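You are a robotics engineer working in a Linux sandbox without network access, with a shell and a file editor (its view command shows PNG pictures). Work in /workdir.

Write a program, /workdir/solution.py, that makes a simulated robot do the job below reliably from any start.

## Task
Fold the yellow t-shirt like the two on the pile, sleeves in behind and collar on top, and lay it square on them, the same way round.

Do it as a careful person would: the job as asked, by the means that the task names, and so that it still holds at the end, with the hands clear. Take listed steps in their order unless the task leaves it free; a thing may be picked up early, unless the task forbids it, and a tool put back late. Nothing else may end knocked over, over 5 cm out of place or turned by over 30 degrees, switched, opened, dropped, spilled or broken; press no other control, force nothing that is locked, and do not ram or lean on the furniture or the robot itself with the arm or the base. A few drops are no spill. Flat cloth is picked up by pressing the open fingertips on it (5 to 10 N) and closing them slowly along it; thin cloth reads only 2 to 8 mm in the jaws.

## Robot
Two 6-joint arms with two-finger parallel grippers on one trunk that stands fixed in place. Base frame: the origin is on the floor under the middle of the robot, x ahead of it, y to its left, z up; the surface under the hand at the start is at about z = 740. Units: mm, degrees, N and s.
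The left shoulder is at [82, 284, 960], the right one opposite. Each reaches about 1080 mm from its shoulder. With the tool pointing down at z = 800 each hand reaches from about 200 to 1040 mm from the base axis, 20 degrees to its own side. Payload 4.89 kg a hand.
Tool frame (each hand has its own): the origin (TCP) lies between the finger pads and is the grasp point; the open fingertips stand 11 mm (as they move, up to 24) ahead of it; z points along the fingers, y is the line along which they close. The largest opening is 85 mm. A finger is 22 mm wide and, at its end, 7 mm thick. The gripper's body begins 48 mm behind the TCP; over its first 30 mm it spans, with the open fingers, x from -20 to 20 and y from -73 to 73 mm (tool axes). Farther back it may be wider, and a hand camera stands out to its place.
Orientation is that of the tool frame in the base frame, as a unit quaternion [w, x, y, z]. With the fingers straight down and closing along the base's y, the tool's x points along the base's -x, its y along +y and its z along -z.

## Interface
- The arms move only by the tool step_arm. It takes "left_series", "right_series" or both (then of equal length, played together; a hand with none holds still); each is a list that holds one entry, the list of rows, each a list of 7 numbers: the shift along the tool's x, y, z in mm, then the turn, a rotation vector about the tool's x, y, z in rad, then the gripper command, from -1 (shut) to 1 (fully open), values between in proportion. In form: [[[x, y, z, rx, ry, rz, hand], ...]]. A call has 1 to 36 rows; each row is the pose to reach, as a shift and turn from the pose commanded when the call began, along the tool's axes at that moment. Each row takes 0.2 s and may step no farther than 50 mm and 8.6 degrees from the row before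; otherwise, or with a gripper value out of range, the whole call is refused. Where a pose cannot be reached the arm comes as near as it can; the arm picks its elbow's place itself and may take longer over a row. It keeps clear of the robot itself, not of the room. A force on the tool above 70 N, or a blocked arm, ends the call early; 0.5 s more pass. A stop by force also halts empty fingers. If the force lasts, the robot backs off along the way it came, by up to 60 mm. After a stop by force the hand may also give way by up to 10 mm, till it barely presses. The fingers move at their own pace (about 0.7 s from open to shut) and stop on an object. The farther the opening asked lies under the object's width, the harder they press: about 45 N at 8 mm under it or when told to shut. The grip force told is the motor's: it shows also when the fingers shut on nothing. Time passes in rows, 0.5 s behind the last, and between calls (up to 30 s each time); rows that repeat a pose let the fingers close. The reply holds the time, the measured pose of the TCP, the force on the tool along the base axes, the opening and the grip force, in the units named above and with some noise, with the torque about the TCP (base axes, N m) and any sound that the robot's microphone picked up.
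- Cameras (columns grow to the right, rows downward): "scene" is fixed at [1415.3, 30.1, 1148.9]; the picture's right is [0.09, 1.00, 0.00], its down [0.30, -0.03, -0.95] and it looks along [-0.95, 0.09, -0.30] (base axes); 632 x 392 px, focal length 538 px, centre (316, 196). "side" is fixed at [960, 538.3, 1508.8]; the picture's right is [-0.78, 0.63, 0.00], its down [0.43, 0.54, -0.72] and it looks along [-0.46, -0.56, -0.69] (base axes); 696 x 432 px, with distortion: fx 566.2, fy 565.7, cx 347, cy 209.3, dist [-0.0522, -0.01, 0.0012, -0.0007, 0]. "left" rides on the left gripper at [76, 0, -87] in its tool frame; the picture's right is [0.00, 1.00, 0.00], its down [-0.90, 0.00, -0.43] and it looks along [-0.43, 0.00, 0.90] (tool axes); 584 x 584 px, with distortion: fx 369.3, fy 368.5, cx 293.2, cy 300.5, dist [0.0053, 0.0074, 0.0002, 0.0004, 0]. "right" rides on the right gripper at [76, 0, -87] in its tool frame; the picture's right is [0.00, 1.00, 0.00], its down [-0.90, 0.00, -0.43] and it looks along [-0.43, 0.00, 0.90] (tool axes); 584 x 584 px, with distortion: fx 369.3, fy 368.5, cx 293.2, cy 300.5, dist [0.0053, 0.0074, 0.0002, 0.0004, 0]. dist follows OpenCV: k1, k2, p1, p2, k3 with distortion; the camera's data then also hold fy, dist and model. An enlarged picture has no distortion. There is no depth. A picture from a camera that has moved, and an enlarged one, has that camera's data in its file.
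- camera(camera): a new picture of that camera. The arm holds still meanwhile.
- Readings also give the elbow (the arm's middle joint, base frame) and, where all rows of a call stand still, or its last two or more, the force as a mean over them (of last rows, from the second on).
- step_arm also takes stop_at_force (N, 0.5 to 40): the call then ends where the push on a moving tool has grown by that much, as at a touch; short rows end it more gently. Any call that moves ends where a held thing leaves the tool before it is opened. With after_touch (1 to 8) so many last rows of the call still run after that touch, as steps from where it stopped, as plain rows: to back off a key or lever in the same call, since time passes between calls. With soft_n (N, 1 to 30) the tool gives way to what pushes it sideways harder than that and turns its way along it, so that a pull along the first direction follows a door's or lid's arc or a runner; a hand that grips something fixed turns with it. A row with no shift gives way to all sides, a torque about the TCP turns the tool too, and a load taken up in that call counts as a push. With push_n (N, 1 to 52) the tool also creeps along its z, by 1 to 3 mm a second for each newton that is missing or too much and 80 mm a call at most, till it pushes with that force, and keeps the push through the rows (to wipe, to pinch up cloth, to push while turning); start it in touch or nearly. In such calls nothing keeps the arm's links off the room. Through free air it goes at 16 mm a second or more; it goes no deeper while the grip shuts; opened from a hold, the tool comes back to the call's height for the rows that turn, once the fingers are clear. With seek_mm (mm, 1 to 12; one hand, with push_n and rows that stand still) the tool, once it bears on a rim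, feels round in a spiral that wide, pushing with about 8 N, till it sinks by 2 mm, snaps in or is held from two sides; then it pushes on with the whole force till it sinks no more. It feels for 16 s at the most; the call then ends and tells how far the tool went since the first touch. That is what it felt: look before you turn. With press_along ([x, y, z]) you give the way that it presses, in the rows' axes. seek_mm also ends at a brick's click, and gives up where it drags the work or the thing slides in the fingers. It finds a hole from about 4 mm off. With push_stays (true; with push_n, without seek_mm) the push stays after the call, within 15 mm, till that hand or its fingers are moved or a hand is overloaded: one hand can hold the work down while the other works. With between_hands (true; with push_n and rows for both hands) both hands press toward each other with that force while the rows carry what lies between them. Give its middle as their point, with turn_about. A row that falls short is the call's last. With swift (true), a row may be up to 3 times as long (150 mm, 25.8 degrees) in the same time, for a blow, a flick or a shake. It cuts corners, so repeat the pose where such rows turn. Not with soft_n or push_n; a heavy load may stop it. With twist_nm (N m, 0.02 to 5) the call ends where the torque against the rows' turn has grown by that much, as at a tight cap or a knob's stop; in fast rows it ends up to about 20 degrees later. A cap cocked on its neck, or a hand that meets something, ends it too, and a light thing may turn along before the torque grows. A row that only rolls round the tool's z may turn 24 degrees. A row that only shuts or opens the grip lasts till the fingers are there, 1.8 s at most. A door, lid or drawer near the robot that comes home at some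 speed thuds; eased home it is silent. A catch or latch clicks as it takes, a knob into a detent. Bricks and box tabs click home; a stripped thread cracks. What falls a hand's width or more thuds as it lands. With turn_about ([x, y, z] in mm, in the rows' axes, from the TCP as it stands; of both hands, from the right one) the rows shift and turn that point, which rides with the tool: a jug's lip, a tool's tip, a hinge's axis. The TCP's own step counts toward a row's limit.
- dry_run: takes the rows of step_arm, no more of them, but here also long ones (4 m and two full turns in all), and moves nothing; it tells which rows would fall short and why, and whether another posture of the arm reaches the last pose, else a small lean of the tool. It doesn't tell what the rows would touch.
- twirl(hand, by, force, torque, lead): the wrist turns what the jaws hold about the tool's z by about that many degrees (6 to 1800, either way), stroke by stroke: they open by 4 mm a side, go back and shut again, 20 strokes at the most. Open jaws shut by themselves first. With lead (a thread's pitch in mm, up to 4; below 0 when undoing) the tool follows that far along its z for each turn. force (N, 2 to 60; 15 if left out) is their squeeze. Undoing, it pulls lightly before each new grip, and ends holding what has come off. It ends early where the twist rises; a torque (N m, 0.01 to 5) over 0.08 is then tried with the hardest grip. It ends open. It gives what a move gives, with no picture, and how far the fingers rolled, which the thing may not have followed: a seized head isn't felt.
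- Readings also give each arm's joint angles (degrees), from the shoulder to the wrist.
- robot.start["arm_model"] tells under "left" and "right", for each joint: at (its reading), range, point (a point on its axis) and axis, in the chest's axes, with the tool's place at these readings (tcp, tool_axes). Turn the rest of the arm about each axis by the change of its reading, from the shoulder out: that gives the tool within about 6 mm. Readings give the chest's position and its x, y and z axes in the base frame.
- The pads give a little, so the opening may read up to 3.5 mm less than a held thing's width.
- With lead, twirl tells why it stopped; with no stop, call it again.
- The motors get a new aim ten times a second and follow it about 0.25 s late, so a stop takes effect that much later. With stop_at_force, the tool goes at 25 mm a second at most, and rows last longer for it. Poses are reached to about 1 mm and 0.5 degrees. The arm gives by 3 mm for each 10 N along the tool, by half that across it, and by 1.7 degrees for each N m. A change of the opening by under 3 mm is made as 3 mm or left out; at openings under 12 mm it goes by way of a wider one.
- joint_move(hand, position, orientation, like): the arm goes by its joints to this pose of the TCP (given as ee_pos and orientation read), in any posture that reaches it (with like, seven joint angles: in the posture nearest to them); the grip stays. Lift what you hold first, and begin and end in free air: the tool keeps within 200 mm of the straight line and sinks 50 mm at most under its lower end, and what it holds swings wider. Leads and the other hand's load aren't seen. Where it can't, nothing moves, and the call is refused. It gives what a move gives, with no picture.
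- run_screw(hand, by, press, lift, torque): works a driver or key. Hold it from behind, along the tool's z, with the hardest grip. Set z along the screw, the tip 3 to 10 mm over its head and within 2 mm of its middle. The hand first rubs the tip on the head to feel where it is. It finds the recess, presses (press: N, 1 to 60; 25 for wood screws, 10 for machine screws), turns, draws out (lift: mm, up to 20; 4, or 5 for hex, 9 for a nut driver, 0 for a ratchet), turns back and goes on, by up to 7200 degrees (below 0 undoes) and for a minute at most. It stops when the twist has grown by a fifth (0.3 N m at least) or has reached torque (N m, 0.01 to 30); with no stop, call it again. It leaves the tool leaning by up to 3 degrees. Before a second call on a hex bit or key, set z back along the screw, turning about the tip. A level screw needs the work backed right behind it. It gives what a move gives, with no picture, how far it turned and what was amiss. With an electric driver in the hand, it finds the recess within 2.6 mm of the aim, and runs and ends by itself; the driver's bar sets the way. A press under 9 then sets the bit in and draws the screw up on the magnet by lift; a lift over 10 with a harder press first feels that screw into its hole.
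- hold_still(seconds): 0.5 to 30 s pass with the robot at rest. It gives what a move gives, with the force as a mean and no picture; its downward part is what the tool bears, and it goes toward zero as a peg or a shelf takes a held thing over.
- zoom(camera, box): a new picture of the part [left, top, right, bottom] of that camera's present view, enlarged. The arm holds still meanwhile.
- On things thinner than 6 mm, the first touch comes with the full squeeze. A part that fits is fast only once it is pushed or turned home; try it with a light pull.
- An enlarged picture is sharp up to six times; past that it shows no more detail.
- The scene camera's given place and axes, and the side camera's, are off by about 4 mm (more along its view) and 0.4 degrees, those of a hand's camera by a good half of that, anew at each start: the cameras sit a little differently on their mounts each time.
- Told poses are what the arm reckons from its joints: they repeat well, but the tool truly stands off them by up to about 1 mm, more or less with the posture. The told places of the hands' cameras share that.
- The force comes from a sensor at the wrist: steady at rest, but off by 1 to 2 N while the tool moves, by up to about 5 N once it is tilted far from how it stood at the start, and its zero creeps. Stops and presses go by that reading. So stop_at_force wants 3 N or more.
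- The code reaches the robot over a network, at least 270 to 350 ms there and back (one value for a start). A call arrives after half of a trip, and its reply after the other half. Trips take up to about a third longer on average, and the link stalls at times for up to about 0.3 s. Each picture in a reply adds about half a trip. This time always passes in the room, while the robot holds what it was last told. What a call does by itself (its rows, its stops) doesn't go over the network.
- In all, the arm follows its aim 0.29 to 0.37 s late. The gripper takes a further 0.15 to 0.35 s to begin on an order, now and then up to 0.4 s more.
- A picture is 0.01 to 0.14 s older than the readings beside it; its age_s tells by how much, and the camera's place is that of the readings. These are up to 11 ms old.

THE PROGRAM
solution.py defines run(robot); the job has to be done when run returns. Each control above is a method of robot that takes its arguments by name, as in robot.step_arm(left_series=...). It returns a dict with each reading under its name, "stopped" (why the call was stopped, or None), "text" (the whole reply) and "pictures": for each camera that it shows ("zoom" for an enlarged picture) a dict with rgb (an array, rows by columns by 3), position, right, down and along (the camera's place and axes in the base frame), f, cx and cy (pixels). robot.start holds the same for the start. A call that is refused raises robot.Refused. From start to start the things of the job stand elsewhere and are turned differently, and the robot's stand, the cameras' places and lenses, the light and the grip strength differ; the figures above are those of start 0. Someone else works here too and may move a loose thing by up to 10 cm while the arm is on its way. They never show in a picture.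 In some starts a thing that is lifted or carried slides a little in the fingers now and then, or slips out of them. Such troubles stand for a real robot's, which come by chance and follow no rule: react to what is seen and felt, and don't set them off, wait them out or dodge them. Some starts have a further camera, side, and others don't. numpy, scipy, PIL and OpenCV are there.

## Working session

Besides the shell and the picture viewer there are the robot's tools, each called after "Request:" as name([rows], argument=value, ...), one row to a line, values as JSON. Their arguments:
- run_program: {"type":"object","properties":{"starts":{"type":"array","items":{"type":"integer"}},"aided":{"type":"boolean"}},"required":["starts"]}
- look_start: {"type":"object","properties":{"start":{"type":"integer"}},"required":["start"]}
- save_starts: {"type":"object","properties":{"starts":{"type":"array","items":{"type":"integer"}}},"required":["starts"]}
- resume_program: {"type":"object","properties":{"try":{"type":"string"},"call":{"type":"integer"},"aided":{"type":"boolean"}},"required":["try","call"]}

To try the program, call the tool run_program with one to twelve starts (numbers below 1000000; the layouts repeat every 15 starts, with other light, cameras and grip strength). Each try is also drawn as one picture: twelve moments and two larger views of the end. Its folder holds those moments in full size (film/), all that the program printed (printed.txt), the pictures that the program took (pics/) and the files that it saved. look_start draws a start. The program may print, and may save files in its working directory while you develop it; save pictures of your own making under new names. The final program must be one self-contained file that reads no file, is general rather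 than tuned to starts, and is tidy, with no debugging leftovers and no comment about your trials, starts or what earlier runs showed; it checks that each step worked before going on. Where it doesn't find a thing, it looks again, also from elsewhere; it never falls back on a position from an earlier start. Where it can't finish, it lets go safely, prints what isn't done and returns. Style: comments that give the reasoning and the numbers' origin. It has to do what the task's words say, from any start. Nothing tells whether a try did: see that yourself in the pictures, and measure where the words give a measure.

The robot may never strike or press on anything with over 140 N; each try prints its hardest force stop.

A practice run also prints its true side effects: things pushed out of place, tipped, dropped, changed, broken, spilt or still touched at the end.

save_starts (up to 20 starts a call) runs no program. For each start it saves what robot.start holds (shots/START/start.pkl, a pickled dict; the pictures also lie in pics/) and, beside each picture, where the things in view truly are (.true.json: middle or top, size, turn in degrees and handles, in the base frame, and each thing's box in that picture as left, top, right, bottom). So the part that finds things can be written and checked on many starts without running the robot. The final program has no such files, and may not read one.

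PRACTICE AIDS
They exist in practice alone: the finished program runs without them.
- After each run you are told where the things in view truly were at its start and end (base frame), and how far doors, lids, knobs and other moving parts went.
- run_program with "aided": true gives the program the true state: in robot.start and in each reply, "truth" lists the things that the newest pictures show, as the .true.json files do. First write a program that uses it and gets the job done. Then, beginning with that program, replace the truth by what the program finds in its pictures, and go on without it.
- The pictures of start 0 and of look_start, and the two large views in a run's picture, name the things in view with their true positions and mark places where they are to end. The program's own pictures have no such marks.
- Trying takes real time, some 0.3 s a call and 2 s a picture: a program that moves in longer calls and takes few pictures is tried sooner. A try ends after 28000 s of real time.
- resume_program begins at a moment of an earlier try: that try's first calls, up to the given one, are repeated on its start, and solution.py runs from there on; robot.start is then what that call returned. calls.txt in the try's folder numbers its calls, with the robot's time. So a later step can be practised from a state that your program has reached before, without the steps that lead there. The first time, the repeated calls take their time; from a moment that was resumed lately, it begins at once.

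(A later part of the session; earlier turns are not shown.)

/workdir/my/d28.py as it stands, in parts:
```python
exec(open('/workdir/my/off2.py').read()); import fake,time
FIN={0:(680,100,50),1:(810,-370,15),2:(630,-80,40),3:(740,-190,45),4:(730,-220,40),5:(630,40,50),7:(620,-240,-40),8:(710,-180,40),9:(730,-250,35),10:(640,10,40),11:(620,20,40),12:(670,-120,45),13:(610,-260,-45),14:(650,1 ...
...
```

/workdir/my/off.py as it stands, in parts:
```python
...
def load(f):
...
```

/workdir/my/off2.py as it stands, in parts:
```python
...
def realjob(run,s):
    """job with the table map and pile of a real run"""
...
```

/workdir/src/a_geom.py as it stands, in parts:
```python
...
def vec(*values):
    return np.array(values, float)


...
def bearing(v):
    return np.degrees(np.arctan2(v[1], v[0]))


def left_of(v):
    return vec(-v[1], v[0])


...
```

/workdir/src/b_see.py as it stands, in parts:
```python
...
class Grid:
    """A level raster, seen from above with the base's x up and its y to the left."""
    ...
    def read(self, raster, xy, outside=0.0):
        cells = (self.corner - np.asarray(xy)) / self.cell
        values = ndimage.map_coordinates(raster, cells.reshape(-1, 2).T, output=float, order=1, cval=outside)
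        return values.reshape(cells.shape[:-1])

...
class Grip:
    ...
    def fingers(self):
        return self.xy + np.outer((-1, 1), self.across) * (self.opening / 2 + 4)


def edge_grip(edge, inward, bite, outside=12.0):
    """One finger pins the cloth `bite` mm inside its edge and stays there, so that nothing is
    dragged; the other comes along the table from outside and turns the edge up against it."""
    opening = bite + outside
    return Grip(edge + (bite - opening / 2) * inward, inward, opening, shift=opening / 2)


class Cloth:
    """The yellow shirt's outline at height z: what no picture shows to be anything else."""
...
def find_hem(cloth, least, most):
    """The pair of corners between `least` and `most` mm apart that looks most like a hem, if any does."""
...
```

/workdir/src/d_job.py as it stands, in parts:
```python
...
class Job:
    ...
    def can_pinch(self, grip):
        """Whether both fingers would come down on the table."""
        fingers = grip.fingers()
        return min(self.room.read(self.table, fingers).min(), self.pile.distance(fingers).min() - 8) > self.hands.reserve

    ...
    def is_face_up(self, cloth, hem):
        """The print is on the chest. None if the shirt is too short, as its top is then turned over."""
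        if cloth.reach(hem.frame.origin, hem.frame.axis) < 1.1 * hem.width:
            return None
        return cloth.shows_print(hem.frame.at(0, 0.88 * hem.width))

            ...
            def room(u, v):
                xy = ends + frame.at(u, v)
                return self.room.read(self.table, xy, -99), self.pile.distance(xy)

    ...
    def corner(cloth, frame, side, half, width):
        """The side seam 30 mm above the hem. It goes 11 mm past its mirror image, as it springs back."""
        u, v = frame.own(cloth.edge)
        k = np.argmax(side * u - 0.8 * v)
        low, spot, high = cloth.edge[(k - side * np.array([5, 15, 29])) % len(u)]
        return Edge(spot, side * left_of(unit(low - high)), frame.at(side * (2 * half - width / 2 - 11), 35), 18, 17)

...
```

```bash
cd /workdir; sed -n 272,500p src/d_job.py
```

```text
    def places_to_lay(self, hold, hem_aside=0):
        """Where the hands could end a lay, best first: (cost, their middle, the way they go)."""
        ends, found = self.room.xy[::2, ::2][self.table[::2, ::2] > 0], []
        ends = ends[self.coarse.read(self.low[self.main], ends, 500) < 400]
        for heading in [*range(130, 231, 10), *range(-55, 56, 5)]:
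            frame = Frame((0, 0), -way(heading))

            def room(u, v):
                xy = ends + frame.at(u, v)
                return self.room.read(self.table, xy, -99), self.pile.distance(xy)

            def lean(maps, hand, u, v):
                return self.coarse.read(maps[hand], ends + frame.at(u, v), 500)

            # Costs count as degrees of lean. Hands side by side have the most room.
            cost = 0.15 * abs(wrap(2 * heading)) / 2 + 0.01 * norm(ends - self.pile.frame.origin)
            # The last lay must go roughly the way that the pile's collar points. One by the sleeves
            # goes the opposite way, to leave the hem ready for it.
            astray = abs(wrap(heading - bearing(self.pile.frame.axis)))
            cost += {BY_HEM: 1.5 * np.clip(astray - 70, 0, 20), BY_ENDS: 40 * (astray < 90), BY_SIDE: 0}[hold]
            for hand, side in zip(HANDS, np.sign(frame.across[1]) * vec(1, -1)):
                # Cloth may hang over the table's edge a little, but fingers need the table under them.
                for u, v in hold.cloth:
                    inside, clear = room(side * u, v)
                    cost += 0.15 * over(10 - inside) + over(-25 - inside) + 0.1 * over(30 - clear) + over(8 - clear)
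                for u, v in hold.fingers:
                    inside, clear = room(side * u, v)
                    cost += 0.3 * over(35 - inside) + 1.5 * over(12 - inside) + 0.2 * over(45 - clear) + 2 * over(18 - clear)
                    cost += 0.6 * lean(self.low, self.main if hold is BY_HEM else hand, side * u, v)
                # Where the shirt's far end first comes down.
                for u in (50, 150):
                    inside, clear = room(side * u, hold.hang + 35)
                    cost += 0.03 * over(-inside) + 0.1 * over(-clear)
                start = side * hold.span / 2, hold.hang + 35
                cost += 0.5 * lean(self.low, hand, start[0], 0) + 0.2 * lean(self.high, hand, *start)
                cost += over(200 - self.off_other_arm(hand, ends + frame.at(*start)))
                if hold is BY_HEM:
                    # Both hands will have to come down at the hem, and then at the shoulders.
                    cost += 0.5 * over(lean(self.low, hand, side * SPREAD, -10) - 15)
                    cost += 0.25 * over(340 - self.off_other_arm(hand, ends + frame.at(side * SPREAD, hold.hang)))
                if hold is BY_SIDE:
                    # Either hand may have to take either corner of the hem.
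                    for corner in np.array([(-185 * np.sign(wrap(hem_aside)), v) for v in (15, 290)]):
                        cost += 2 * lean(self.low, hand, *corner) + over(280 - self.off_other_arm(hand, ends + frame.at(*corner)))
            for _ in range(8):
                k = cost.argmin()
                found.append((cost[k], ends[k], heading))
                cost[norm(ends - ends[k]) < 25] = np.inf
        return sorted(found, key=lambda place: place[0])

    def off_other_arm(self, hand, xy):
        """Mm from the other arm's base. Its shoulder and upper arm fill the room around and beyond it."""
        off = xy - self.hands.arm[other(hand)].base[:2]
        return np.hypot(off[:, 0], over(off[:, 1] * (1 if hand == "left" else -1)))

    def lay_way(self, end, heading, span, length, flips):
        """Both hands' waypoints, from where the shirt hangs just clear of the table to its release.
        They go down at 35 degrees until its end trails, then at 45, at which it lies down without
        being dragged or left slack. Unflipped, the hands' cameras are on the outside."""
        ahead, ways = way(heading), {}
        across = left_of(ahead) * np.sign(ahead[0])
        for hand, side, flip in zip(HANDS, (1, -1), flips):
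            xy = end + side * across * span / 2
            yaw = self.hands.yaw_for(hand, xy - ahead * length / 2, bearing(-side * across) + flip)
            ways[hand] = [pose(xy - back * ahead, self.level + height, yaw, opening, -lean * ahead)
                          for back, height, lean, opening in (
                              (length + 35, length + 15, 36, 0), (length - 55, length - 50, 30, 0),
                              (40, 50, 28, 0), (0, 15, 28, 0), (0, 15, 28, 28), (-26, 30, 22, 28), (-26, 130, 0, 28))]
        return ways

    def places_turning(self, hold, natural, hem_aside):
        """The places for a last lay, or for one that leaves the hem pointing nearly the way that the
        best of those goes. Two hands can swing the shirt round by 100 degrees at the most."""
        places = [place for place in self.places_to_lay(BY_HEM) if way(place[2]) @ self.pile.frame.axis > 0]
        if hold is BY_SIDE:
            places = [place for place in self.places_to_lay(hold, hem_aside)
                      if abs(wrap(place[2] + hem_aside - places[0][2])) <= 60]
        return sorted(((cost + 0.5 * over(abs(wrap(heading - natural)) - 55), end, heading)
                       for cost, end, heading in places if abs(wrap(heading - natural)) <= 100), key=lambda place: place[0])

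    def plan_lay(self, grips, hold, natural, hem_aside):
        """The best lay that both arms can do: their pinches, their way up, and lay_way's arguments.
        Each grip closes square to the way in which its cloth will be pulled, to its own right."""
        hands, apart = self.hands, np.clip(norm(grips[0].xy - grips[1].xy) - 15, 150, hold.span)

        # The wrists lean apart if the arms are too near each other.
        @functools.cache
        def pinches(pair, flips):
            with hands.keeping(0):
                for splay in (0, 14):
                    leans = np.outer((splay, -splay), unit(pair[1].xy - pair[0].xy))
                    pinch = {hand: hands.pinch_way(hand, grip, self.level - PRESS, flip, lean)
                             for hand, grip, flip, lean in zip(HANDS, pair, flips, leans)}
                    if all(pinch.values()) and hands.fit(pinch):
                        return pinch
            return None

        dead_ends = 0
        for cost, end, heading in self.places_to_lay(hold) if natural is None else self.places_turning(hold, natural, hem_aside):
            if cost > 300 or dead_ends > 20:
                break
            spin = 0 if natural is None else wrap(heading - natural)
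            to_left = way(heading - spin + 90 * np.sign(way(heading)[0]))
            pair = tuple(sorted(grips, key=lambda grip: -grip.xy @ to_left))
            for flips in itertools.product((0, 180), repeat=2):
                pinch = pinches(pair, flips)
                if not pinch:
                    continue
                narrow, wide = (self.lay_way(end, heading, width, hold.hang, flips) for width in (apart, hold.span + 15))
                # Up first, so that the cloth leaves the table before it is carried anywhere near the pile.
                up = {}
                for hand in HANDS:
                    first, top = pinch[hand][-1], narrow[hand][0]
                    up[hand] = [altered(first, z=first[Z] + 30),
                                altered(0.7 * first + 0.3 * top, z=self.level + 0.85 * hold.hang), top]
                if (hands.fit({hand: up[hand] + wide[hand] for hand in HANDS})
                        and hands.rows({hand: pinch[hand] + up[hand] + wide[hand] for hand in HANDS})):
                    if hold is not BY_HEM or self.can_finish(Frame(end + 18 * way(heading), -way(heading))):
                        return pinch, up, end, heading, flips
                    dead_ends += 1
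                    break
        return None

    def make_room(self, cloth, plan):
        """Slide the pile aside, if that lets `plan` succeed."""
        self.see_pile()
        steps = np.array([(u, 0.0) for u in (-130, 130, -260, 260, -390, 390)])
        # The shirt is about to be lifted, so the pile and the fingers may brush it.
        with self.hands.keeping(-35):
            costs = self.pushes((0, 0), steps, cloth.edge[::8])[0] + self.pushes(steps, self.way_home())[0]
        for step in steps[costs < 90]:
            with self.pile_imagined_at(step):
                helps = plan()
            if helps:
                self.slide_pile([step])
                return True
        return False

    def lay_out(self, cloth, grips, hold, natural=None, hem_aside=0):
        """Lift the shirt by two grips, pull it taut between them and lay it down. False if the
        hands can't. `natural` is the heading that leaves the wanted side down with no swing, and
        the hem then lies `hem_aside` degrees to the left of the heading."""
        def planned(reserve):
            with self.hands.keeping(reserve):
                return self.plan_lay(grips, hold, natural, hem_aside)

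        if not all(map(self.can_pinch, grips)) or hold is BY_HEM and not self.places_turning(hold, natural, hem_aside):
            return False
        for reserve in (20, 10, 0):
            plan = planned(reserve)
            if not plan and hold is BY_HEM and self.make_room(cloth, functools.partial(planned, reserve)):
                plan = planned(reserve) or planned(0)
            if plan:
                break
        else:
            return False
        hands, (pinch, up, end, heading, flips), span = self.hands, plan, hold.span + 15

        def lay(width, shift=(0, 0)):
            return self.lay_way(Frame(end, way(heading)).at(*shift), heading, width, hold.hang, flips)

        self.last_grips = [grip.xy for grip in grips]
        hands.pinch(pinch)
        self.shirt_at = end - way(heading) * hold.cloth[-1][1] / 2
        hands.move(up)
        taut = self.pull_taut(lambda width: {hand: way_[:1] for hand, way_ in lay(width).items()}, hold)
        # If the hands are not as far apart as planned, the arms may need the lay to end elsewhere.
        shifts = sorted(itertools.product(range(-150, 151, 25), (0, -25, -60, -100)), key=norm)
        lays = (lay(width, shift) for width in (taut, min(taut, span)) for shift in shifts)
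        ways = next((ways for ways in lays if hands.rows(ways, 42)), lay(taut))
        hands.move(ways, stride=42)
        self.last_grips = [ways[hand][3][XY] for hand in HANDS]
        return True

    def pull_taut(self, parted, hold):
        """Part the hands until the cloth pulls with 1 N, and give their distance. A weak grip lets
        go at 3 N, which is as little as a moving hand can feel: so they go by steps and feel at
        rest. Once it is straight, the cloth takes about 10 mm a newton."""
        hands, slack = self.hands, np.inf
        while True:
            hands.settle()
            between = hands.at["right"][XY] - hands.at["left"][XY]
            width, pull = norm(between), (hands.force("left") - hands.force("right"))[:2] @ unit(between) / 2
            slack = min(slack, pull)
            # Well short of the span, it is more likely noise or a twist, which a harder pull undoes.
            if pull - slack > np.interp(width / hold.span, (0.8, 0.97), (2.0, 0.9)):
                return width - 10 * over(pull - slack - 1)
            if width > hold.span + 110 or not hands.rows(parted(width + hold.step)):
                return width
            hands.move(parted(width + hold.step))

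    def drag(self, cloth, ends):
        """With one hand, draw the shirt out to where both can work on it: by one of these grips, or
        else by any part."""
        pile = self.pile
        spots = sorted(cloth.grid.xy[::10, ::10][cloth.depth[::10, ::10] > 16], key=lambda xy: -norm(xy - cloth.centre))
        for grip in [*ends, *(Grip(xy, pile.frame.across, 50) for xy in spots)]:
            on_pile = pile.distance(grip.fingers()).min() < -20
            if not (on_pile or self.can_pinch(grip)):
                continue
            for hand, flip in itertools.product(self.by_reach(grip.xy), (0, 180)):
                pinch = self.hands.pinch_way(hand, grip, pile.top if on_pile else self.level - PRESS, flip)
                if pinch and self.hands.strain(hand, pinch) < np.inf:
                    self.hands.pinch({hand: pinch})
                    self.draw_out(hand)
                    self.see_pile()
                    return
        raise GiveUp("no part of the shirt is within reach")

    def take_off_pile(self):
        """A pinch across the very tip of the collar takes no other layer, so the folds fall open."""
        cloth, frame = self.see_stack(), self.pile.frame
        u, v = frame.own(cloth.edge)
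        tips = [cloth.edge[np.argmax(v - 0.3 * abs(u - side * 45))] for side in (1, -1)]
        self.drag(cloth, [Grip(tip - 12 * frame.axis, frame.across, 44) for tip in tips if self.lays % 3])

    def put_down(self):
        """Open the hands and lift them. What hangs from one is first drawn out along the table."""
        hands = self.hands
        for _ in range(3):
            try:
                high = [hand for hand in HANDS if hands.holds(hand) and hands.at[hand][Z] > self.level + 60]
                for hand in HANDS:
                    if hand not in high[-1:] and hands.at[hand][OPENING] == 0:
                        hands.let_go(hand)
                if high:
                    self.draw_out(high[-1])
                return
            except Mishap:
```

```bash
cd /workdir; sed -n 500,710p src/d_job.py
```

```text
            except Mishap:
                continue
        raise GiveUp("the shirt could not be laid down")

    def draw_out(self, hand):
        hands, now = self.hands, self.hands.at[hand]
        _, end, heading = self.places_to_lay(BY_ENDS)[0]
        self.shirt_at = middle = end - 130 * way(heading)
        side = left_of(way(heading)) * np.sign(way(heading)[0]) * np.sign(hands.arm[hand].base[1])
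        for (back, height), flip in itertools.product(((240, 480), (120, 420), (0, 380), (-100, 300)), (0, 180)):
            yaw = hands.yaw_for(hand, middle, bearing(side) + flip)
            way_ = [altered(now, z=max(now[Z], self.level + 250)), pose(middle - back * side, self.level + height, yaw, 0),
                    pose(middle + 170 * side, self.level + 45, yaw, 0), pose(middle + 200 * side, self.level + 15, yaw, 0)]
            if hands.strain(hand, way_) < np.inf:
                hands.move({hand: way_})
                break
        hands.let_go(hand)

    # ------------------------------------------------------------ folding

    def fold_ways(self, hand, onwards, edge, inward, goal, bite, onto):
        """A hand's ways, as (pinch, arc), to turn an Edge over so that it comes to lie pointing `onwards`."""
        # Where the outer finger has no room beside the edge, it comes down on the cloth.
        for outside in (12, 5, -5, -15, -25, -35, -45):
            bite = max(bite, 24 - outside)
            grip = edge_grip(edge, inward, bite, outside)
            if self.can_pinch(grip):
                break
        else:
            return
        travel, spin = (goal - bite * onwards) - (edge + bite * inward), wrap(bearing(onwards) - bearing(inward))
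        for flip in (0, 180):
            pinch = self.hands.pinch_way(hand, grip, self.level - PRESS, flip)
            if pinch:
                first = pinch[-1]
                arc = [altered(first, xy=first[XY] + share * travel, z=self.level + share * onto + rise * norm(travel),
                               yaw=first[YAW] + share * spin, lean=first[LEAN] - lean * onwards)
                       for share, rise, lean in ARC]
                yield pinch, arc + release(arc[-1], onwards, bite)

    def fold(self, onwards, edges):
        """Turn two edges over at once, which leaves the straightest fold; if the hands can't, the first."""
        hands, plans = self.hands, []
        if len(edges) == 2:
            for order in (HANDS, HANDS[::-1]):
                for ways in itertools.product(*(self.fold_ways(hand, onwards, *edge) for hand, edge in zip(order, edges))):
                    rows = hands.rows({hand: pinch + arc for hand, (pinch, arc) in zip(order, ways)})
                    leans = [norm(pinch[0][LEAN]) for pinch, _ in ways]
                    if rows and max(leans) < 32:
                        plans.append((len(rows["left"]) + sum(leans), dict(zip(order, ways))))
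        if not plans:
            plans = [(hands.strain(hand, pinch + arc) + 8 * (hand != self.main), {hand: (pinch, arc)})
                     for hand in HANDS for pinch, arc in self.fold_ways(hand, onwards, *edges[0])]
        strain, plan = min(plans, key=lambda plan: plan[0], default=(np.inf, None))
        if strain == np.inf:
            raise Mishap("an edge is out of reach")
        try:
            hands.pinch({hand: pinch for hand, (pinch, _) in plan.items()})
            hands.move({hand: arc for hand, (_, arc) in plan.items()}, stride=32)
        except Mishap:
            for hand in plan:
                hands.let_go(hand)         # the next look tells what is left to do

    def fold_sides(self, cloth, hem):
        """Fold both sides onto the back, to the pile's width, each by its sleeve and its hem."""
        frame, half = hem.frame, (self.pile.width + RIM) / 2
        length = cloth.reach(frame.origin, frame.axis)
        for side in (1, -1):
            for tries in itertools.count():
                edges = self.sleeve(cloth, frame, side, half, length), self.corner(cloth, frame, side, half, hem.width)
                # Where one hand has to do, they take turns, as each holds the other down.
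                edges = [edge for edge in edges[::(-1) ** tries] if side * frame.own(edge.xy)[0] > half + 22]
                if not edges:
                    break
                if tries == 6:
                    raise Mishap("a side does not stay folded")
                self.fold(-side * frame.across, [edge._replace(bite=edge.bite + 2 * over(tries - 1)) for edge in edges])
                # The other half's outline, which this fold leaves alone, tells if the shirt has shifted.
                u, v = frame.own(cloth.edge[::4])
                cloth = self.see_shirt(560, 8)
                frame, misfit = cloth.follow(frame, u[side * u < 30], v[side * u < 30])
                if misfit > 8:
                    raise Mishap("the shirt is out of shape")
        return cloth, frame.axis

    def sleeve(self, cloth, frame, side, half, length):
        """The sleeve's end: near its top corner, or lower down if that lies at the table's edge."""
        v = length * vec(0.75, 0.67)
        out = cloth.sides(frame, v)[int(side < 0)]
        spots = frame.at(side * out, v)
        top, lower = self.room.read(self.table, spots)
        k = int(top < 15 < lower and out[1] > half + 22)
        # It goes to its mirror image in the fold's line.
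        return Edge(spots[k], -side * frame.across, frame.at(side * (2 * half - out[k]), v[k]), 22, 21)

    @staticmethod
    def corner(cloth, frame, side, half, width):
        """The side seam 30 mm above the hem. It goes 11 mm past its mirror image, as it springs back."""
        u, v = frame.own(cloth.edge)
        k = np.argmax(side * u - 0.8 * v)
        low, spot, high = cloth.edge[(k - side * np.array([5, 15, 29])) % len(u)]
        return Edge(spot, side * left_of(unit(low - high)), frame.at(side * (2 * half - width / 2 - 11), 35), 18, 17)

    def side_by_side(self, grips, path, trails):
        """Both hands' pinches at two grips on one edge, and their waypoints along a path; None if
        they can't follow it. The path's poses are for the point midway between the hands, with the
        angle by which the pair has turned as their yaw."""
        hands, grips = self.hands, sorted(grips, key=lambda grip: -grip.xy[1])
        half = dict(zip(HANDS, np.outer((0.5, -0.5), grips[1].end - grips[0].end)))

        # To get under all layers, the fingers press 2.5 mm deeper than for one, and lean by 5 degrees.
        # The cameras go on the outside. The wrists lean apart as far as they need to, and the
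        # fingers trail less than the path asks where the robot's own shoulders are in the way.
        @functools.cache
        def pinches(splay):
            pinch = {hand: self.can_pinch(grip) and hands.pinch_way(
                hand, grip, self.level - PRESS - 2.5, 180 * (left_of(half[hand]) @ grip.across < 0),
                splay * unit(half[hand]) - 5 * grip.across) for hand, grip in zip(HANDS, grips)}
            return all(pinch.values()) and hands.fit(pinch) and pinch

        for trail, splay in itertools.product(trails, range(0, int(29 - 0.7 * hands.reserve), 7)):
            pinch, onward = pinches(splay), {hand: [] for hand in HANDS}
            if not pinch:
                continue
            for hand, middle in itertools.product(HANDS, path):
                # A pinch gathers the cloth a little; 2 mm more a side keep it straight.
                inward = way(bearing(half[hand]) + middle[YAW])
                onward[hand].append(altered(middle, middle[XY] - (norm(half[hand]) + 2) * inward,
                                            yaw=middle[YAW] + pinch[hand][-1][YAW], lean=trail * middle[LEAN] + splay * inward))
            if hands.fit(onward) and hands.rows({hand: pinch[hand] + onward[hand] for hand in HANDS}, 32):
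                return pinch, onward
        return None

    def plan_hem(self, frame, corners, length):
        """The hands' pinches and waypoints that fold the hem up so that the shirt can then be carried
        to the pile, and its middle. The frame lies on the hem; `corners` are the (u, v) to grip."""
        # The shirt is folded 11 mm longer than the pile: laying it down there takes as much off again.
        ahead, bite, folded = frame.axis, 32, self.pile.length + RIM + 11
        # Where a side's flap stands out beyond the hem, the bite is deeper by as much.
        grips = [edge_grip(frame.at(u, v), ahead, bite - min(v, 0), 13) for u, v in corners]
        spin = wrap(bearing(frame.across) - bearing(grips[0].end - grips[1].end))
        # The hands first draw the shirt straight and square, and further if its shoulders lie too
        # near the robot or the table's edge.
        for drawn in range(15, 201, 35):
            if self.room.read(self.table, frame.at(vec(-80, 80), length + 10 - drawn)).min() < self.hands.reserve:
                continue
            # The round of the fold takes up 8 mm of either half, and up to 15 mm of the draw only stretch it.
            travel = (2 * (length - folded - 8 - bite) + min(0.3 * drawn, 15)) * ahead
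            path = [pose(frame.at(0, bite - drawn), self.level + 12, spin, 0)]
            path += [pose(path[0][XY] + share * travel, self.level + share * 36 + rise * norm(travel), spin, 0, -lean * ahead)
                     for share, rise, lean in ARC]
            middle = frame.at(0, length - folded / 2 - drawn + min(0.3 * drawn, 15))
            plan = self.side_by_side(grips, path + release(path[-1], ahead, bite), (1, 0.6, 0.2))
            if plan and self.plan_stack(Frame(middle, ahead), folded, folded / 2 - 18) is not None:
                return *plan, middle
        return None

    def can_finish(self, frame):
        """Whether a shirt that lies flat with its hem at this frame can be folded and stacked."""
        return frame.axis @ self.pile.frame.axis < 0 and self.plan_hem(frame, ((80, 0), (-80, 0)), BY_HEM.hang + 20) is not None

    def with_reserve(self, planner, *arguments):
        """A plan with as much room for errors as can be had; None if there is none at all."""
        for reserve in (12, 0):
            with self.hands.keeping(reserve):
                plan = planner(*arguments)
            if plan is not None:
                return plan
        return None

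    def fold_hem(self, cloth, axis):
        """With both hands, fold the hem up to the shoulders."""
        for _ in range(3):
            middle, width, length = cloth.oblong(axis)
            if length < 1.2 * self.pile.length:
                return cloth, middle.axis
            if length < 1.7 * self.pile.length or abs(width - self.pile.width - RIM) > 30:
                break
            # The hem's middle is the body's own edge. The hands go to the very corners, where
            # body and flap are one: further in, a pinch may take only the flap.
            hem = Frame(middle.at(0, -np.median([cloth.run(middle.at(u, 0), -middle.axis) for u in (-20, 0, 20)])), middle.axis)
            corners = []
            for side, reaches in zip((1, -1), cloth.sides(hem, (20, 35, 50))):
                u = side * min(reaches.min() - 11, width / 2 - 10)
                corners.append((u, 60 - cloth.run(hem.at(u, 60), -hem.axis)))
            plan = self.with_reserve(self.plan_hem, hem, corners, hem.own(cloth.edge)[1].max())
            if plan is None:
                break
            try:
                self.hands.pinch(plan[0])
                self.hands.move(plan[1], stride=32)
                self.shirt_at = plan[2]
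            except Mishap:
                self.put_down()
            cloth = self.see_shirt(520, 15)
        raise Mishap("the hem could not be folded up")

    # ------------------------------------------------------------ onto the pile

    @staticmethod
    def measure(cloth, axis):
        """A folded shirt's frame and length, and the v of its shoulders' edge at the hands."""
        frame, _, length = cloth.oblong(axis)
        return frame, length, np.mean([cloth.run(frame.at(side * SPREAD, 0), frame.axis) for side in (1, -1)])

    def plan_carry(self, frame, length, shoulders):
        """Lift the folded shirt by its shoulders, hem and all, and lay it down over its fold,
        which turns its front up."""
        back, ends = -frame.axis, [frame.at(side * SPREAD, 0) for side in (1, -1)]
        # The longer it is, the further the hem lies from the shoulders, and the pinch must take it too.
        bite, top, target = np.clip(length - self.pile.length + 42, 64, 76), self.pile.top, self.pile.frame
```

```bash
cd /workdir; cat my/seq.sh; for s in 4 10 3; do my/seq.sh 022 $s | cut -c1-900; done; cat my/e21.py; cat my/d25.py
```

```text
#!/bin/bash
# compact event sequence: seq.sh RUN starts
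for s in ${2//,/ }; do echo -n "== $s: "; grep "^plan_lay.*(\|^is_flat\|^is_face_up\|^drag\|^OPENED\|^MISHAP\|^GIVEUP\|^push_pile\|^fold_\|^stack\|^fault\|Error" /workdir/runs/$1_start$s/log.txt | sed 's/np.float64//g; s/plan_lay \(.\) \([0-9]*\) \[[^]]*\] (\[\([-0-9]*\).0, \([-0-9]*\).0\], \([-0-9]*\),.*/\1\2(\3,\4,\5)/; s/is_flat \(.\)[a-z]* \S* \S* \S* \([0-9]*\).*/f\1\2/; s/is_face_up \(.\)[a-z]* \([-0-9]*\).*/u\1\2/; s/OPENED \([0-9]*\) t \([0-9]*\).*/\n   OPEN[\1]@\2/; s/MISHAP \(stopped in row [0-9]* (.[a-z]* hand): \)\?\(.\{1,22\}\).*/!\2!/; s/^fault (\(.\{1,45\}\).*/FAULT \1/; s/push_pile /P/; s/\.0\b//g' | uniq | tr '\n' ' ' | sed 's/   OPEN/\n   OPEN/g'; echo; done
== 4: E20(330,-410,180) fF283 uN-179 H20(730,-220,40) fT423 uF-140 S20(650,-440,0) !the force on the tool ! fT413 uT-96 S20(650,-440,0) fT425 uT-97 S20(650,-440,0) fT428 uT-97 S20(650,-440,0) fT423 uT-96 drag E20(330,-410,180) fF312 uN6 H20(730,-220,40) fT401 uT-148  
   OPEN[12]@553 fT400 uT-148 
== 10: drag E20(280,-200,170) fF416 uF58 E20(280,-200,170) fF399 uT68 E0(410,0,130) fF289 uN-140 H20(640,10,40) E20(280,-200,170) 
== 3: drag E20(330,-410,180) fF286 uN-171 H20(760,-200,40) fT411 uT-143 S20(690,-400,0) !the force on the tool ! fT415 uF-95 S20(690,-400,0) fT420 uF-92 H20(760,-200,40) fT422 uF-140  
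   OPEN[8]@396 drag E20(330,-410,180) fF390 uF77 E20(330,-410,180) 
TURN={0,4,7}; SID=[0]; INV=[0]
_ifu=Job.is_face_up
def ifu(s,c,h):
    r=_ifu(s,c,h)
    return (not r) if INV[0] and r is not None else r
Job.is_face_up=ifu
_oo=Job.open_out
def oo(s):
    if SID[0]<0: return _oo(s)
    rng=np.random.default_rng(SID[0]); k=0
    while True:
        if SID[0] in TURN and k<2: INV[0]=1-k
        else:
            INV[0]=0; TAG[0]='o'; c=s.see_shirt(); P=c.grid.xy[c.depth>18]
            try: s.drag(c,[Grip(P[rng.integers(len(P))],way(rng.uniform(0,180)),50) for _ in range(10)])
            except Mishap: s.put_down()
        s.lays=0; _oo(s); log('OPENED',s.lays,'t',s.hands.robot.t); k+=1
Job.open_out=oo
def run(robot):
    p=np.array(robot.start['pictures']['scene']['position'])
    SID[0]=sid=next((v for k,v in IDS.items() if np.linalg.norm(np.array(k)-p)<3),-1); log('start',sid)
    try: _run(Spy(robot,560))
    except TimeUp: log('time up')
    except Exception: log(traceback.format_exc())
"""top-down views in fixed base window: d25.py RUN start regex cols size cx cy half"""
exec(open('/workdir/my/off.py').read()); import re
run,starts,rx,cols,size=sys.argv[1],sys.argv[2].split(','),sys.argv[3],int(sys.argv[4]),int(sys.argv[5]); c=vec(*map(float,sys.argv[6:8])); half=float(sys.argv[8]); ims=[]
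for s in starts:
    for f in sorted(glob.glob(f'/workdir/runs/{run}_start{s}/p*.pkl')):
        n=f.split('/')[-1][:-4]
        if not re.search(rx,n): continue
        p,t,_=load(f); g=Grid(c,half,2*half/size); im=bgr(g.view(p,742.)[0].astype('u1'))[:size,:size].copy()
        for k in range(-1200,1300,100):
            for j in range(0,1300,100): cv2.circle(im,px(g,vec(j,k)),1 if k%500 or j%500 else 3,(0,0,0),-1)
        for r in(927,1030): cv2.circle(im,px(g,vec(60,420)),int(r/g.cell),(255,0,0),1)
        text(im,s+' '+n); ims.append(im)
ims+=[ims[0]*0]*(-len(ims)%cols); cv2.imwrite('/workdir/my/v.png',np.vstack([np.hstack(ims[i:i+cols]) for i in range(0,len(ims),cols)]))
```

```bash
cd /workdir; ls runs/022_start4/ | tr '\n' ' '; echo; ls runs/022_start3/ | tr '\n' ' '; echo; ls runs/022_start10/ | tr '\n' ' '; cat my/off2.py; cat my/dev.py | head -80
```

```text
calls.txt film film.png log.txt p01_s.pkl p02_s.pkl p03_s.pkl p04_s.pkl p05_s.pkl p06_s.pkl p07_o.pkl p08_o.pkl p09_o.pkl p10_o.pkl p11_o.pkl p12_o.pkl p13_o.pkl p14_o.pkl p15_o.pkl p16_o.pkl p17_o.pkl p18_o.pkl p19_o.pkl p20_o.pkl p21_o.pkl p22_o.pkl p23_o.pkl p24_o.pkl p25_o.pkl p26_o.pkl p27_o.pkl p28_o.pkl p29_o.pkl p30_o.pkl p31_o.pkl p32_o.pkl p33_o.pkl pics printed.txt solution.py 
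calls.txt film film.png log.txt p01_s.pkl p02_s.pkl p03_s.pkl p04_s.pkl p05_s.pkl p06_s.pkl p07_o.pkl p08_o.pkl p09_o.pkl p10_o.pkl p11_o.pkl p12_o.pkl p13_o.pkl p14_o.pkl p15_o.pkl p16_o.pkl p17_o.pkl p18_o.pkl p19_o.pkl p20_o.pkl p21_o.pkl p22_o.pkl p23_o.pkl p24_o.pkl p25_o.pkl p26_o.pkl p27_o.pkl p28_o.pkl p29_o.pkl p30_o.pkl p31_o.pkl p32_o.pkl p33_o.pkl p34_o.pkl p35_o.pkl p36_o.pkl p37_o.pkl p38_o.pkl p39_o.pkl p40_o.pkl pics printed.txt solution.py 
calls.txt film film.png log.txt p01_s.pkl p02_s.pkl p03_s.pkl p04_s.pkl p05_s.pkl p06_s.pkl p07_o.pkl p08_o.pkl p09_o.pkl p10_o.pkl p11_o.pkl p12_o.pkl p13_o.pkl p14_o.pkl p15_o.pkl p16_o.pkl p17_o.pkl p18_o.pkl p19_o.pkl p20_o.pkl p21_o.pkl p22_o.pkl p23_o.pkl p24_o.pkl p25_o.pkl p26_o.pkl p27_o.pkl p28_o.pkl p29_o.pkl p30_o.pkl p31_o.pkl p32_o.pkl p33_o.pkl p34_o.pkl p35_o.pkl p36_o.pkl pics printed.txt solution.py exec(open('/workdir/my/off.py').read()); exec(open('/workdir/src/c_move.py').read()); exec(open('/workdir/src/d_job.py').read())
from fake import Fake
def mkjob(n,D=None):
    job=Job(Fake(n)); job.survey(); return job
def realjob(run,s):
    """job with the table map and pile of a real run"""
    import re,ast
    job=mkjob(s%15); d=f'/workdir/runs/{run}_start{s:d}/' if s>9 else glob.glob(f'/workdir/runs/{run}_start*{s}/')[0]
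    job.map_table([load(f)[0] for f in sorted(glob.glob(d+'p0[1-4]_s.pkl'))])
    m=re.search(r'^survey (\[.*?\]) (.*)',open(d+'log.txt').read(),re.M); b,w,l,top,lev=map(float,m[2].split()); P=job.pile
    P.frame=Frame(ast.literal_eval(m[1]),way(b)); P.width,P.length,P.top,job.level=w,l,top,lev
    return job

# ======================= dev harness
import time, pickle, traceback
LOG=open('log.txt','a',buffering=1)
def log(*a): print(*[np.round(x,1).tolist() if isinstance(x,(np.ndarray,float)) else x for x in a],file=LOG)

class TimeUp(BaseException): pass
class Spy:
    def __init__(s,robot,limit):
        s.r=robot; s.start=robot.start; s.Refused=robot.Refused; s.n=0; s.t=robot.start.get('t',0); s.limit=limit; s.y=None; s.pile=None; s.calls=0; s.t0=time.time(); s.note(robot.start)
    def note(s,r):
        for t in r.get('truth',[]) or []:
            if 'yellow' in t['name']: s.y=t
            if 'red' in t['name']: s.pile=t
    def step_arm(s,**k):
        if s.t>s.limit: raise TimeUp()
        t0=time.time(); r=s.r.step_arm(**k); s.t=r['t']; s.calls+=1
        m=f"t={r['t']:.1f} #{s.calls} real={time.time()-t0:.0f}"
        for h in HANDS:
            if h+'_series' in k: m+=f" | {h[0]}{len(k[h+'_series'][0])} {np.round(r[h+'_ee_pos']).astype(int).tolist()} F={r[h+'_contact_force']} w={r[h+'_grip_width']}"
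        log(m,(r['stopped'] or '')[:90]); return r
    def hold_still(s,**k):
        s.calls+=1; r=s.r.hold_still(**k); s.t=r['t']; return r
    def camera(s,**k):
        s.calls+=1; r=s.r.camera(**k); s.note(r); return r
    def __getattr__(s,n): return getattr(s.r,n)
TAG=['s']
_pic=Hands.picture
def _picture(self,hand):
    p=_pic(self,hand); s=self.robot; s.n+=1
    name=f'p{s.n:02d}_{TAG[0]}'
    pickle.dump({'pic':{**p,'rgb':cv2.imencode('.png',p['rgb'])[1],'clear':cv2.imencode('.png',p['clear'])[1].ravel()},'truth':s.y,'pile':s.pile,'t':s.t},open(name+'.pkl','wb'))
    if s.y: log('pic',name,f'#{s.calls}',{k:s.y.get(k) for k in('own_corners','neck','top_z','lies_open')})
    else: log('pic',name,f'#{s.calls}')
    return p
Hands.picture=_picture
```

```bash
cd /workdir; python my/d25.py 022 4 'p(0[7-9]|1[0-9]|2[0-4])_' 6 300 560 -330 430
```

```text
(no output)
```

View /workdir/my/v.png

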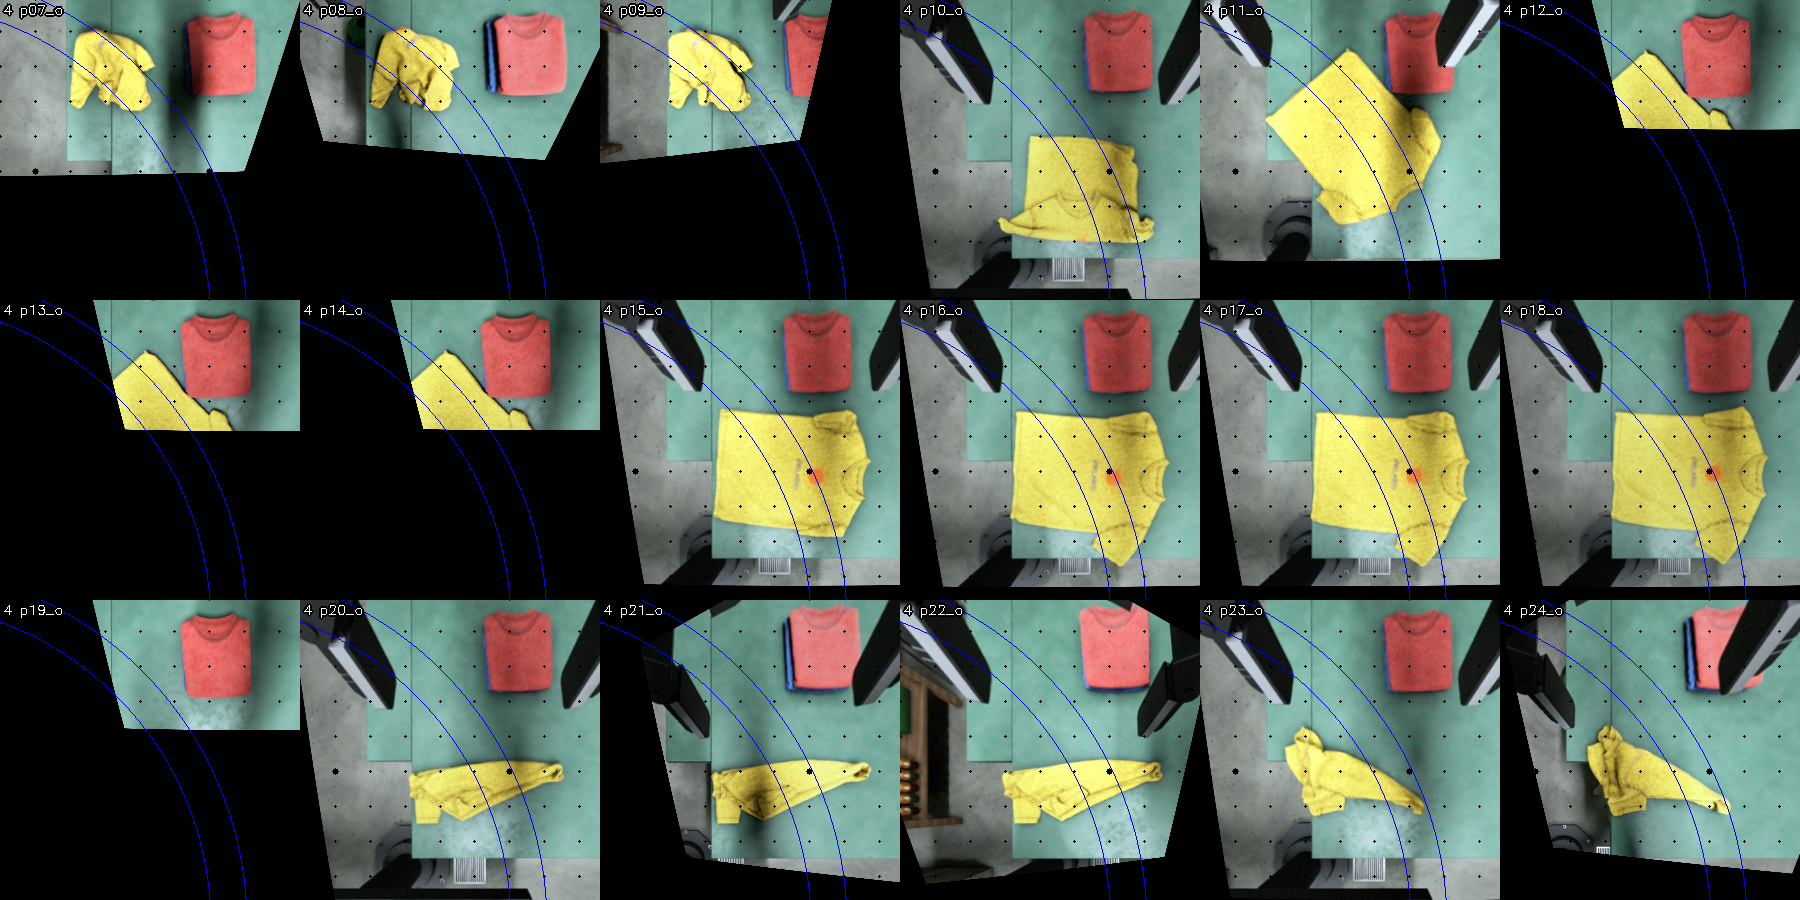

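```bash
cd /workdir; cat > my/d29.py <<'EOF'
exec(open('/workdir/my/off2.py').read())
run,s=sys.argv[1],int(sys.argv[2]); job=realjob(run,s)
for n in sys.argv[3].split(','):
    f=glob.glob(f'/workdir/runs/{run}_start{s}/p{int(n):02d}_*.pkl')[0]; p,t,_=load(f)
    c=Cloth(Grid(vec(*p['position'][:2]),600,2.0),[p],job.level+5); c=Cloth(Grid(c.centre,400,2.0),[p],job.level+5)
    hem=find_hem(c,1.35*job.pile.width,1.95*job.pile.width)
    if not hem: print(n,'no hem'); continue
    along=hem.line[1]; g=[edge_grip(hem.corner[side]+side*17*along,left_of(along),26,14) for side in (1,-1)]
    print(n,'axis',round(bearing(hem.frame.axis)),'corners',np.round([hem.corner[1],hem.corner[-1]]).tolist(),'face',job.is_face_up(c,hem),'table',[job.room.read(job.table,x.fingers()).min().round() for x in g],'reserve',job.hands.reserve, [job.can_pinch(x) for x in g])
EOF
python my/d29.py 022 4 15,16,17,18; python my/d29.py 022 3 $(seq -s, 13 22); grep -n "def edge_grip" -A8 src/*.py; grep -n "class Grip" -A22 src/*.py
```

```text
15 axis -97 corners [[676.0, -249.0], [371.0, -229.0]] face True table [np.float64(140.0), np.float64(-5.0)] reserve 0.0 [np.True_, np.False_]
16 axis -98 corners [[669.0, -238.0], [366.0, -218.0]] face True table [np.float64(131.0), np.float64(-17.0)] reserve 0.0 [np.True_, np.False_]
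17 axis -97 corners [[665.0, -236.0], [361.0, -221.0]] face True table [np.float64(127.0), np.float64(-14.0)] reserve 0.0 [np.True_, np.False_]
18 axis -96 corners [[668.0, -235.0], [370.0, -219.0]] face True table [np.float64(129.0), np.float64(-16.0)] reserve 0.0 [np.True_, np.False_]
13 no hem
14 no hem
15 no hem
16 no hem
17 no hem
18 axis -172 corners [[642.0, -469.0], [566.0, -172.0]] face None table [np.float64(294.0), np.float64(22.0)] reserve 0.0 [np.True_, np.True_]
19 axis -143 corners [[872.0, -310.0], [671.0, -66.0]] face True table [np.float64(243.0), np.float64(26.0)] reserve 0.0 [np.True_, np.True_]
20 no hem
21 no hem
22 no hem
src/b_see.py:160:def edge_grip(edge, inward, bite, outside=12.0):
src/b_see.py-161-    """One finger pins the cloth `bite` mm inside its edge and stays there, so that nothing is
src/b_see.py-162-    dragged; the other comes along the table from outside and turns the edge up against it."""
src/b_see.py-163-    opening = bite + outside
src/b_see.py-164-    return Grip(edge + (bite - opening / 2) * inward, inward, opening, shift=opening / 2)
src/b_see.py-165-
src/b_see.py-166-
src/b_see.py-167-class Cloth:
src/b_see.py-168-    """The yellow shirt's outline at height z: what no picture shows to be anything else."""
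src/b_see.py:144:class Grip:
src/b_see.py-145-    """A place to pinch: the fingers come down around xy and close along `across`, while their
src/b_see.py-146-    middle moves by `shift` that way."""
src/b_see.py-147-
src/b_see.py-148-    def __init__(self, xy, across, opening, shift=0.0, merit=0.0):
src/b_see.py-149-        self.xy, self.across, self.opening, self.shift, self.merit = xy, unit(across), opening, shift, merit
src/b_see.py-150-        self.end = xy + shift * self.across
src/b_see.py-151-
src/b_see.py-152-    def reversed(self):
src/b_see.py-153-        """The same grip with the fingers' places swapped."""
src/b_see.py-154-        return Grip(self.xy, -self.across, self.opening, -self.shift, self.merit)
src/b_see.py-155-
src/b_see.py-156-    def fingers(self):
src/b_see.py-157-        return self.xy + np.outer((-1, 1), self.across) * (self.opening / 2 + 4)
src/b_see.py-158-
src/b_see.py-159-
src/b_see.py-160-def edge_grip(edge, inward, bite, outside=12.0):
src/b_see.py-161-    """One finger pins the cloth `bite` mm inside its edge and stays there, so that nothing is
src/b_see.py-162-    dragged; the other comes along the table from outside and turns the edge up against it."""
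src/b_see.py-163-    opening = bite + outside
src/b_see.py-164-    return Grip(edge + (bite - opening / 2) * inward, inward, opening, shift=opening / 2)
src/b_see.py-165-
src/b_see.py-166-
```

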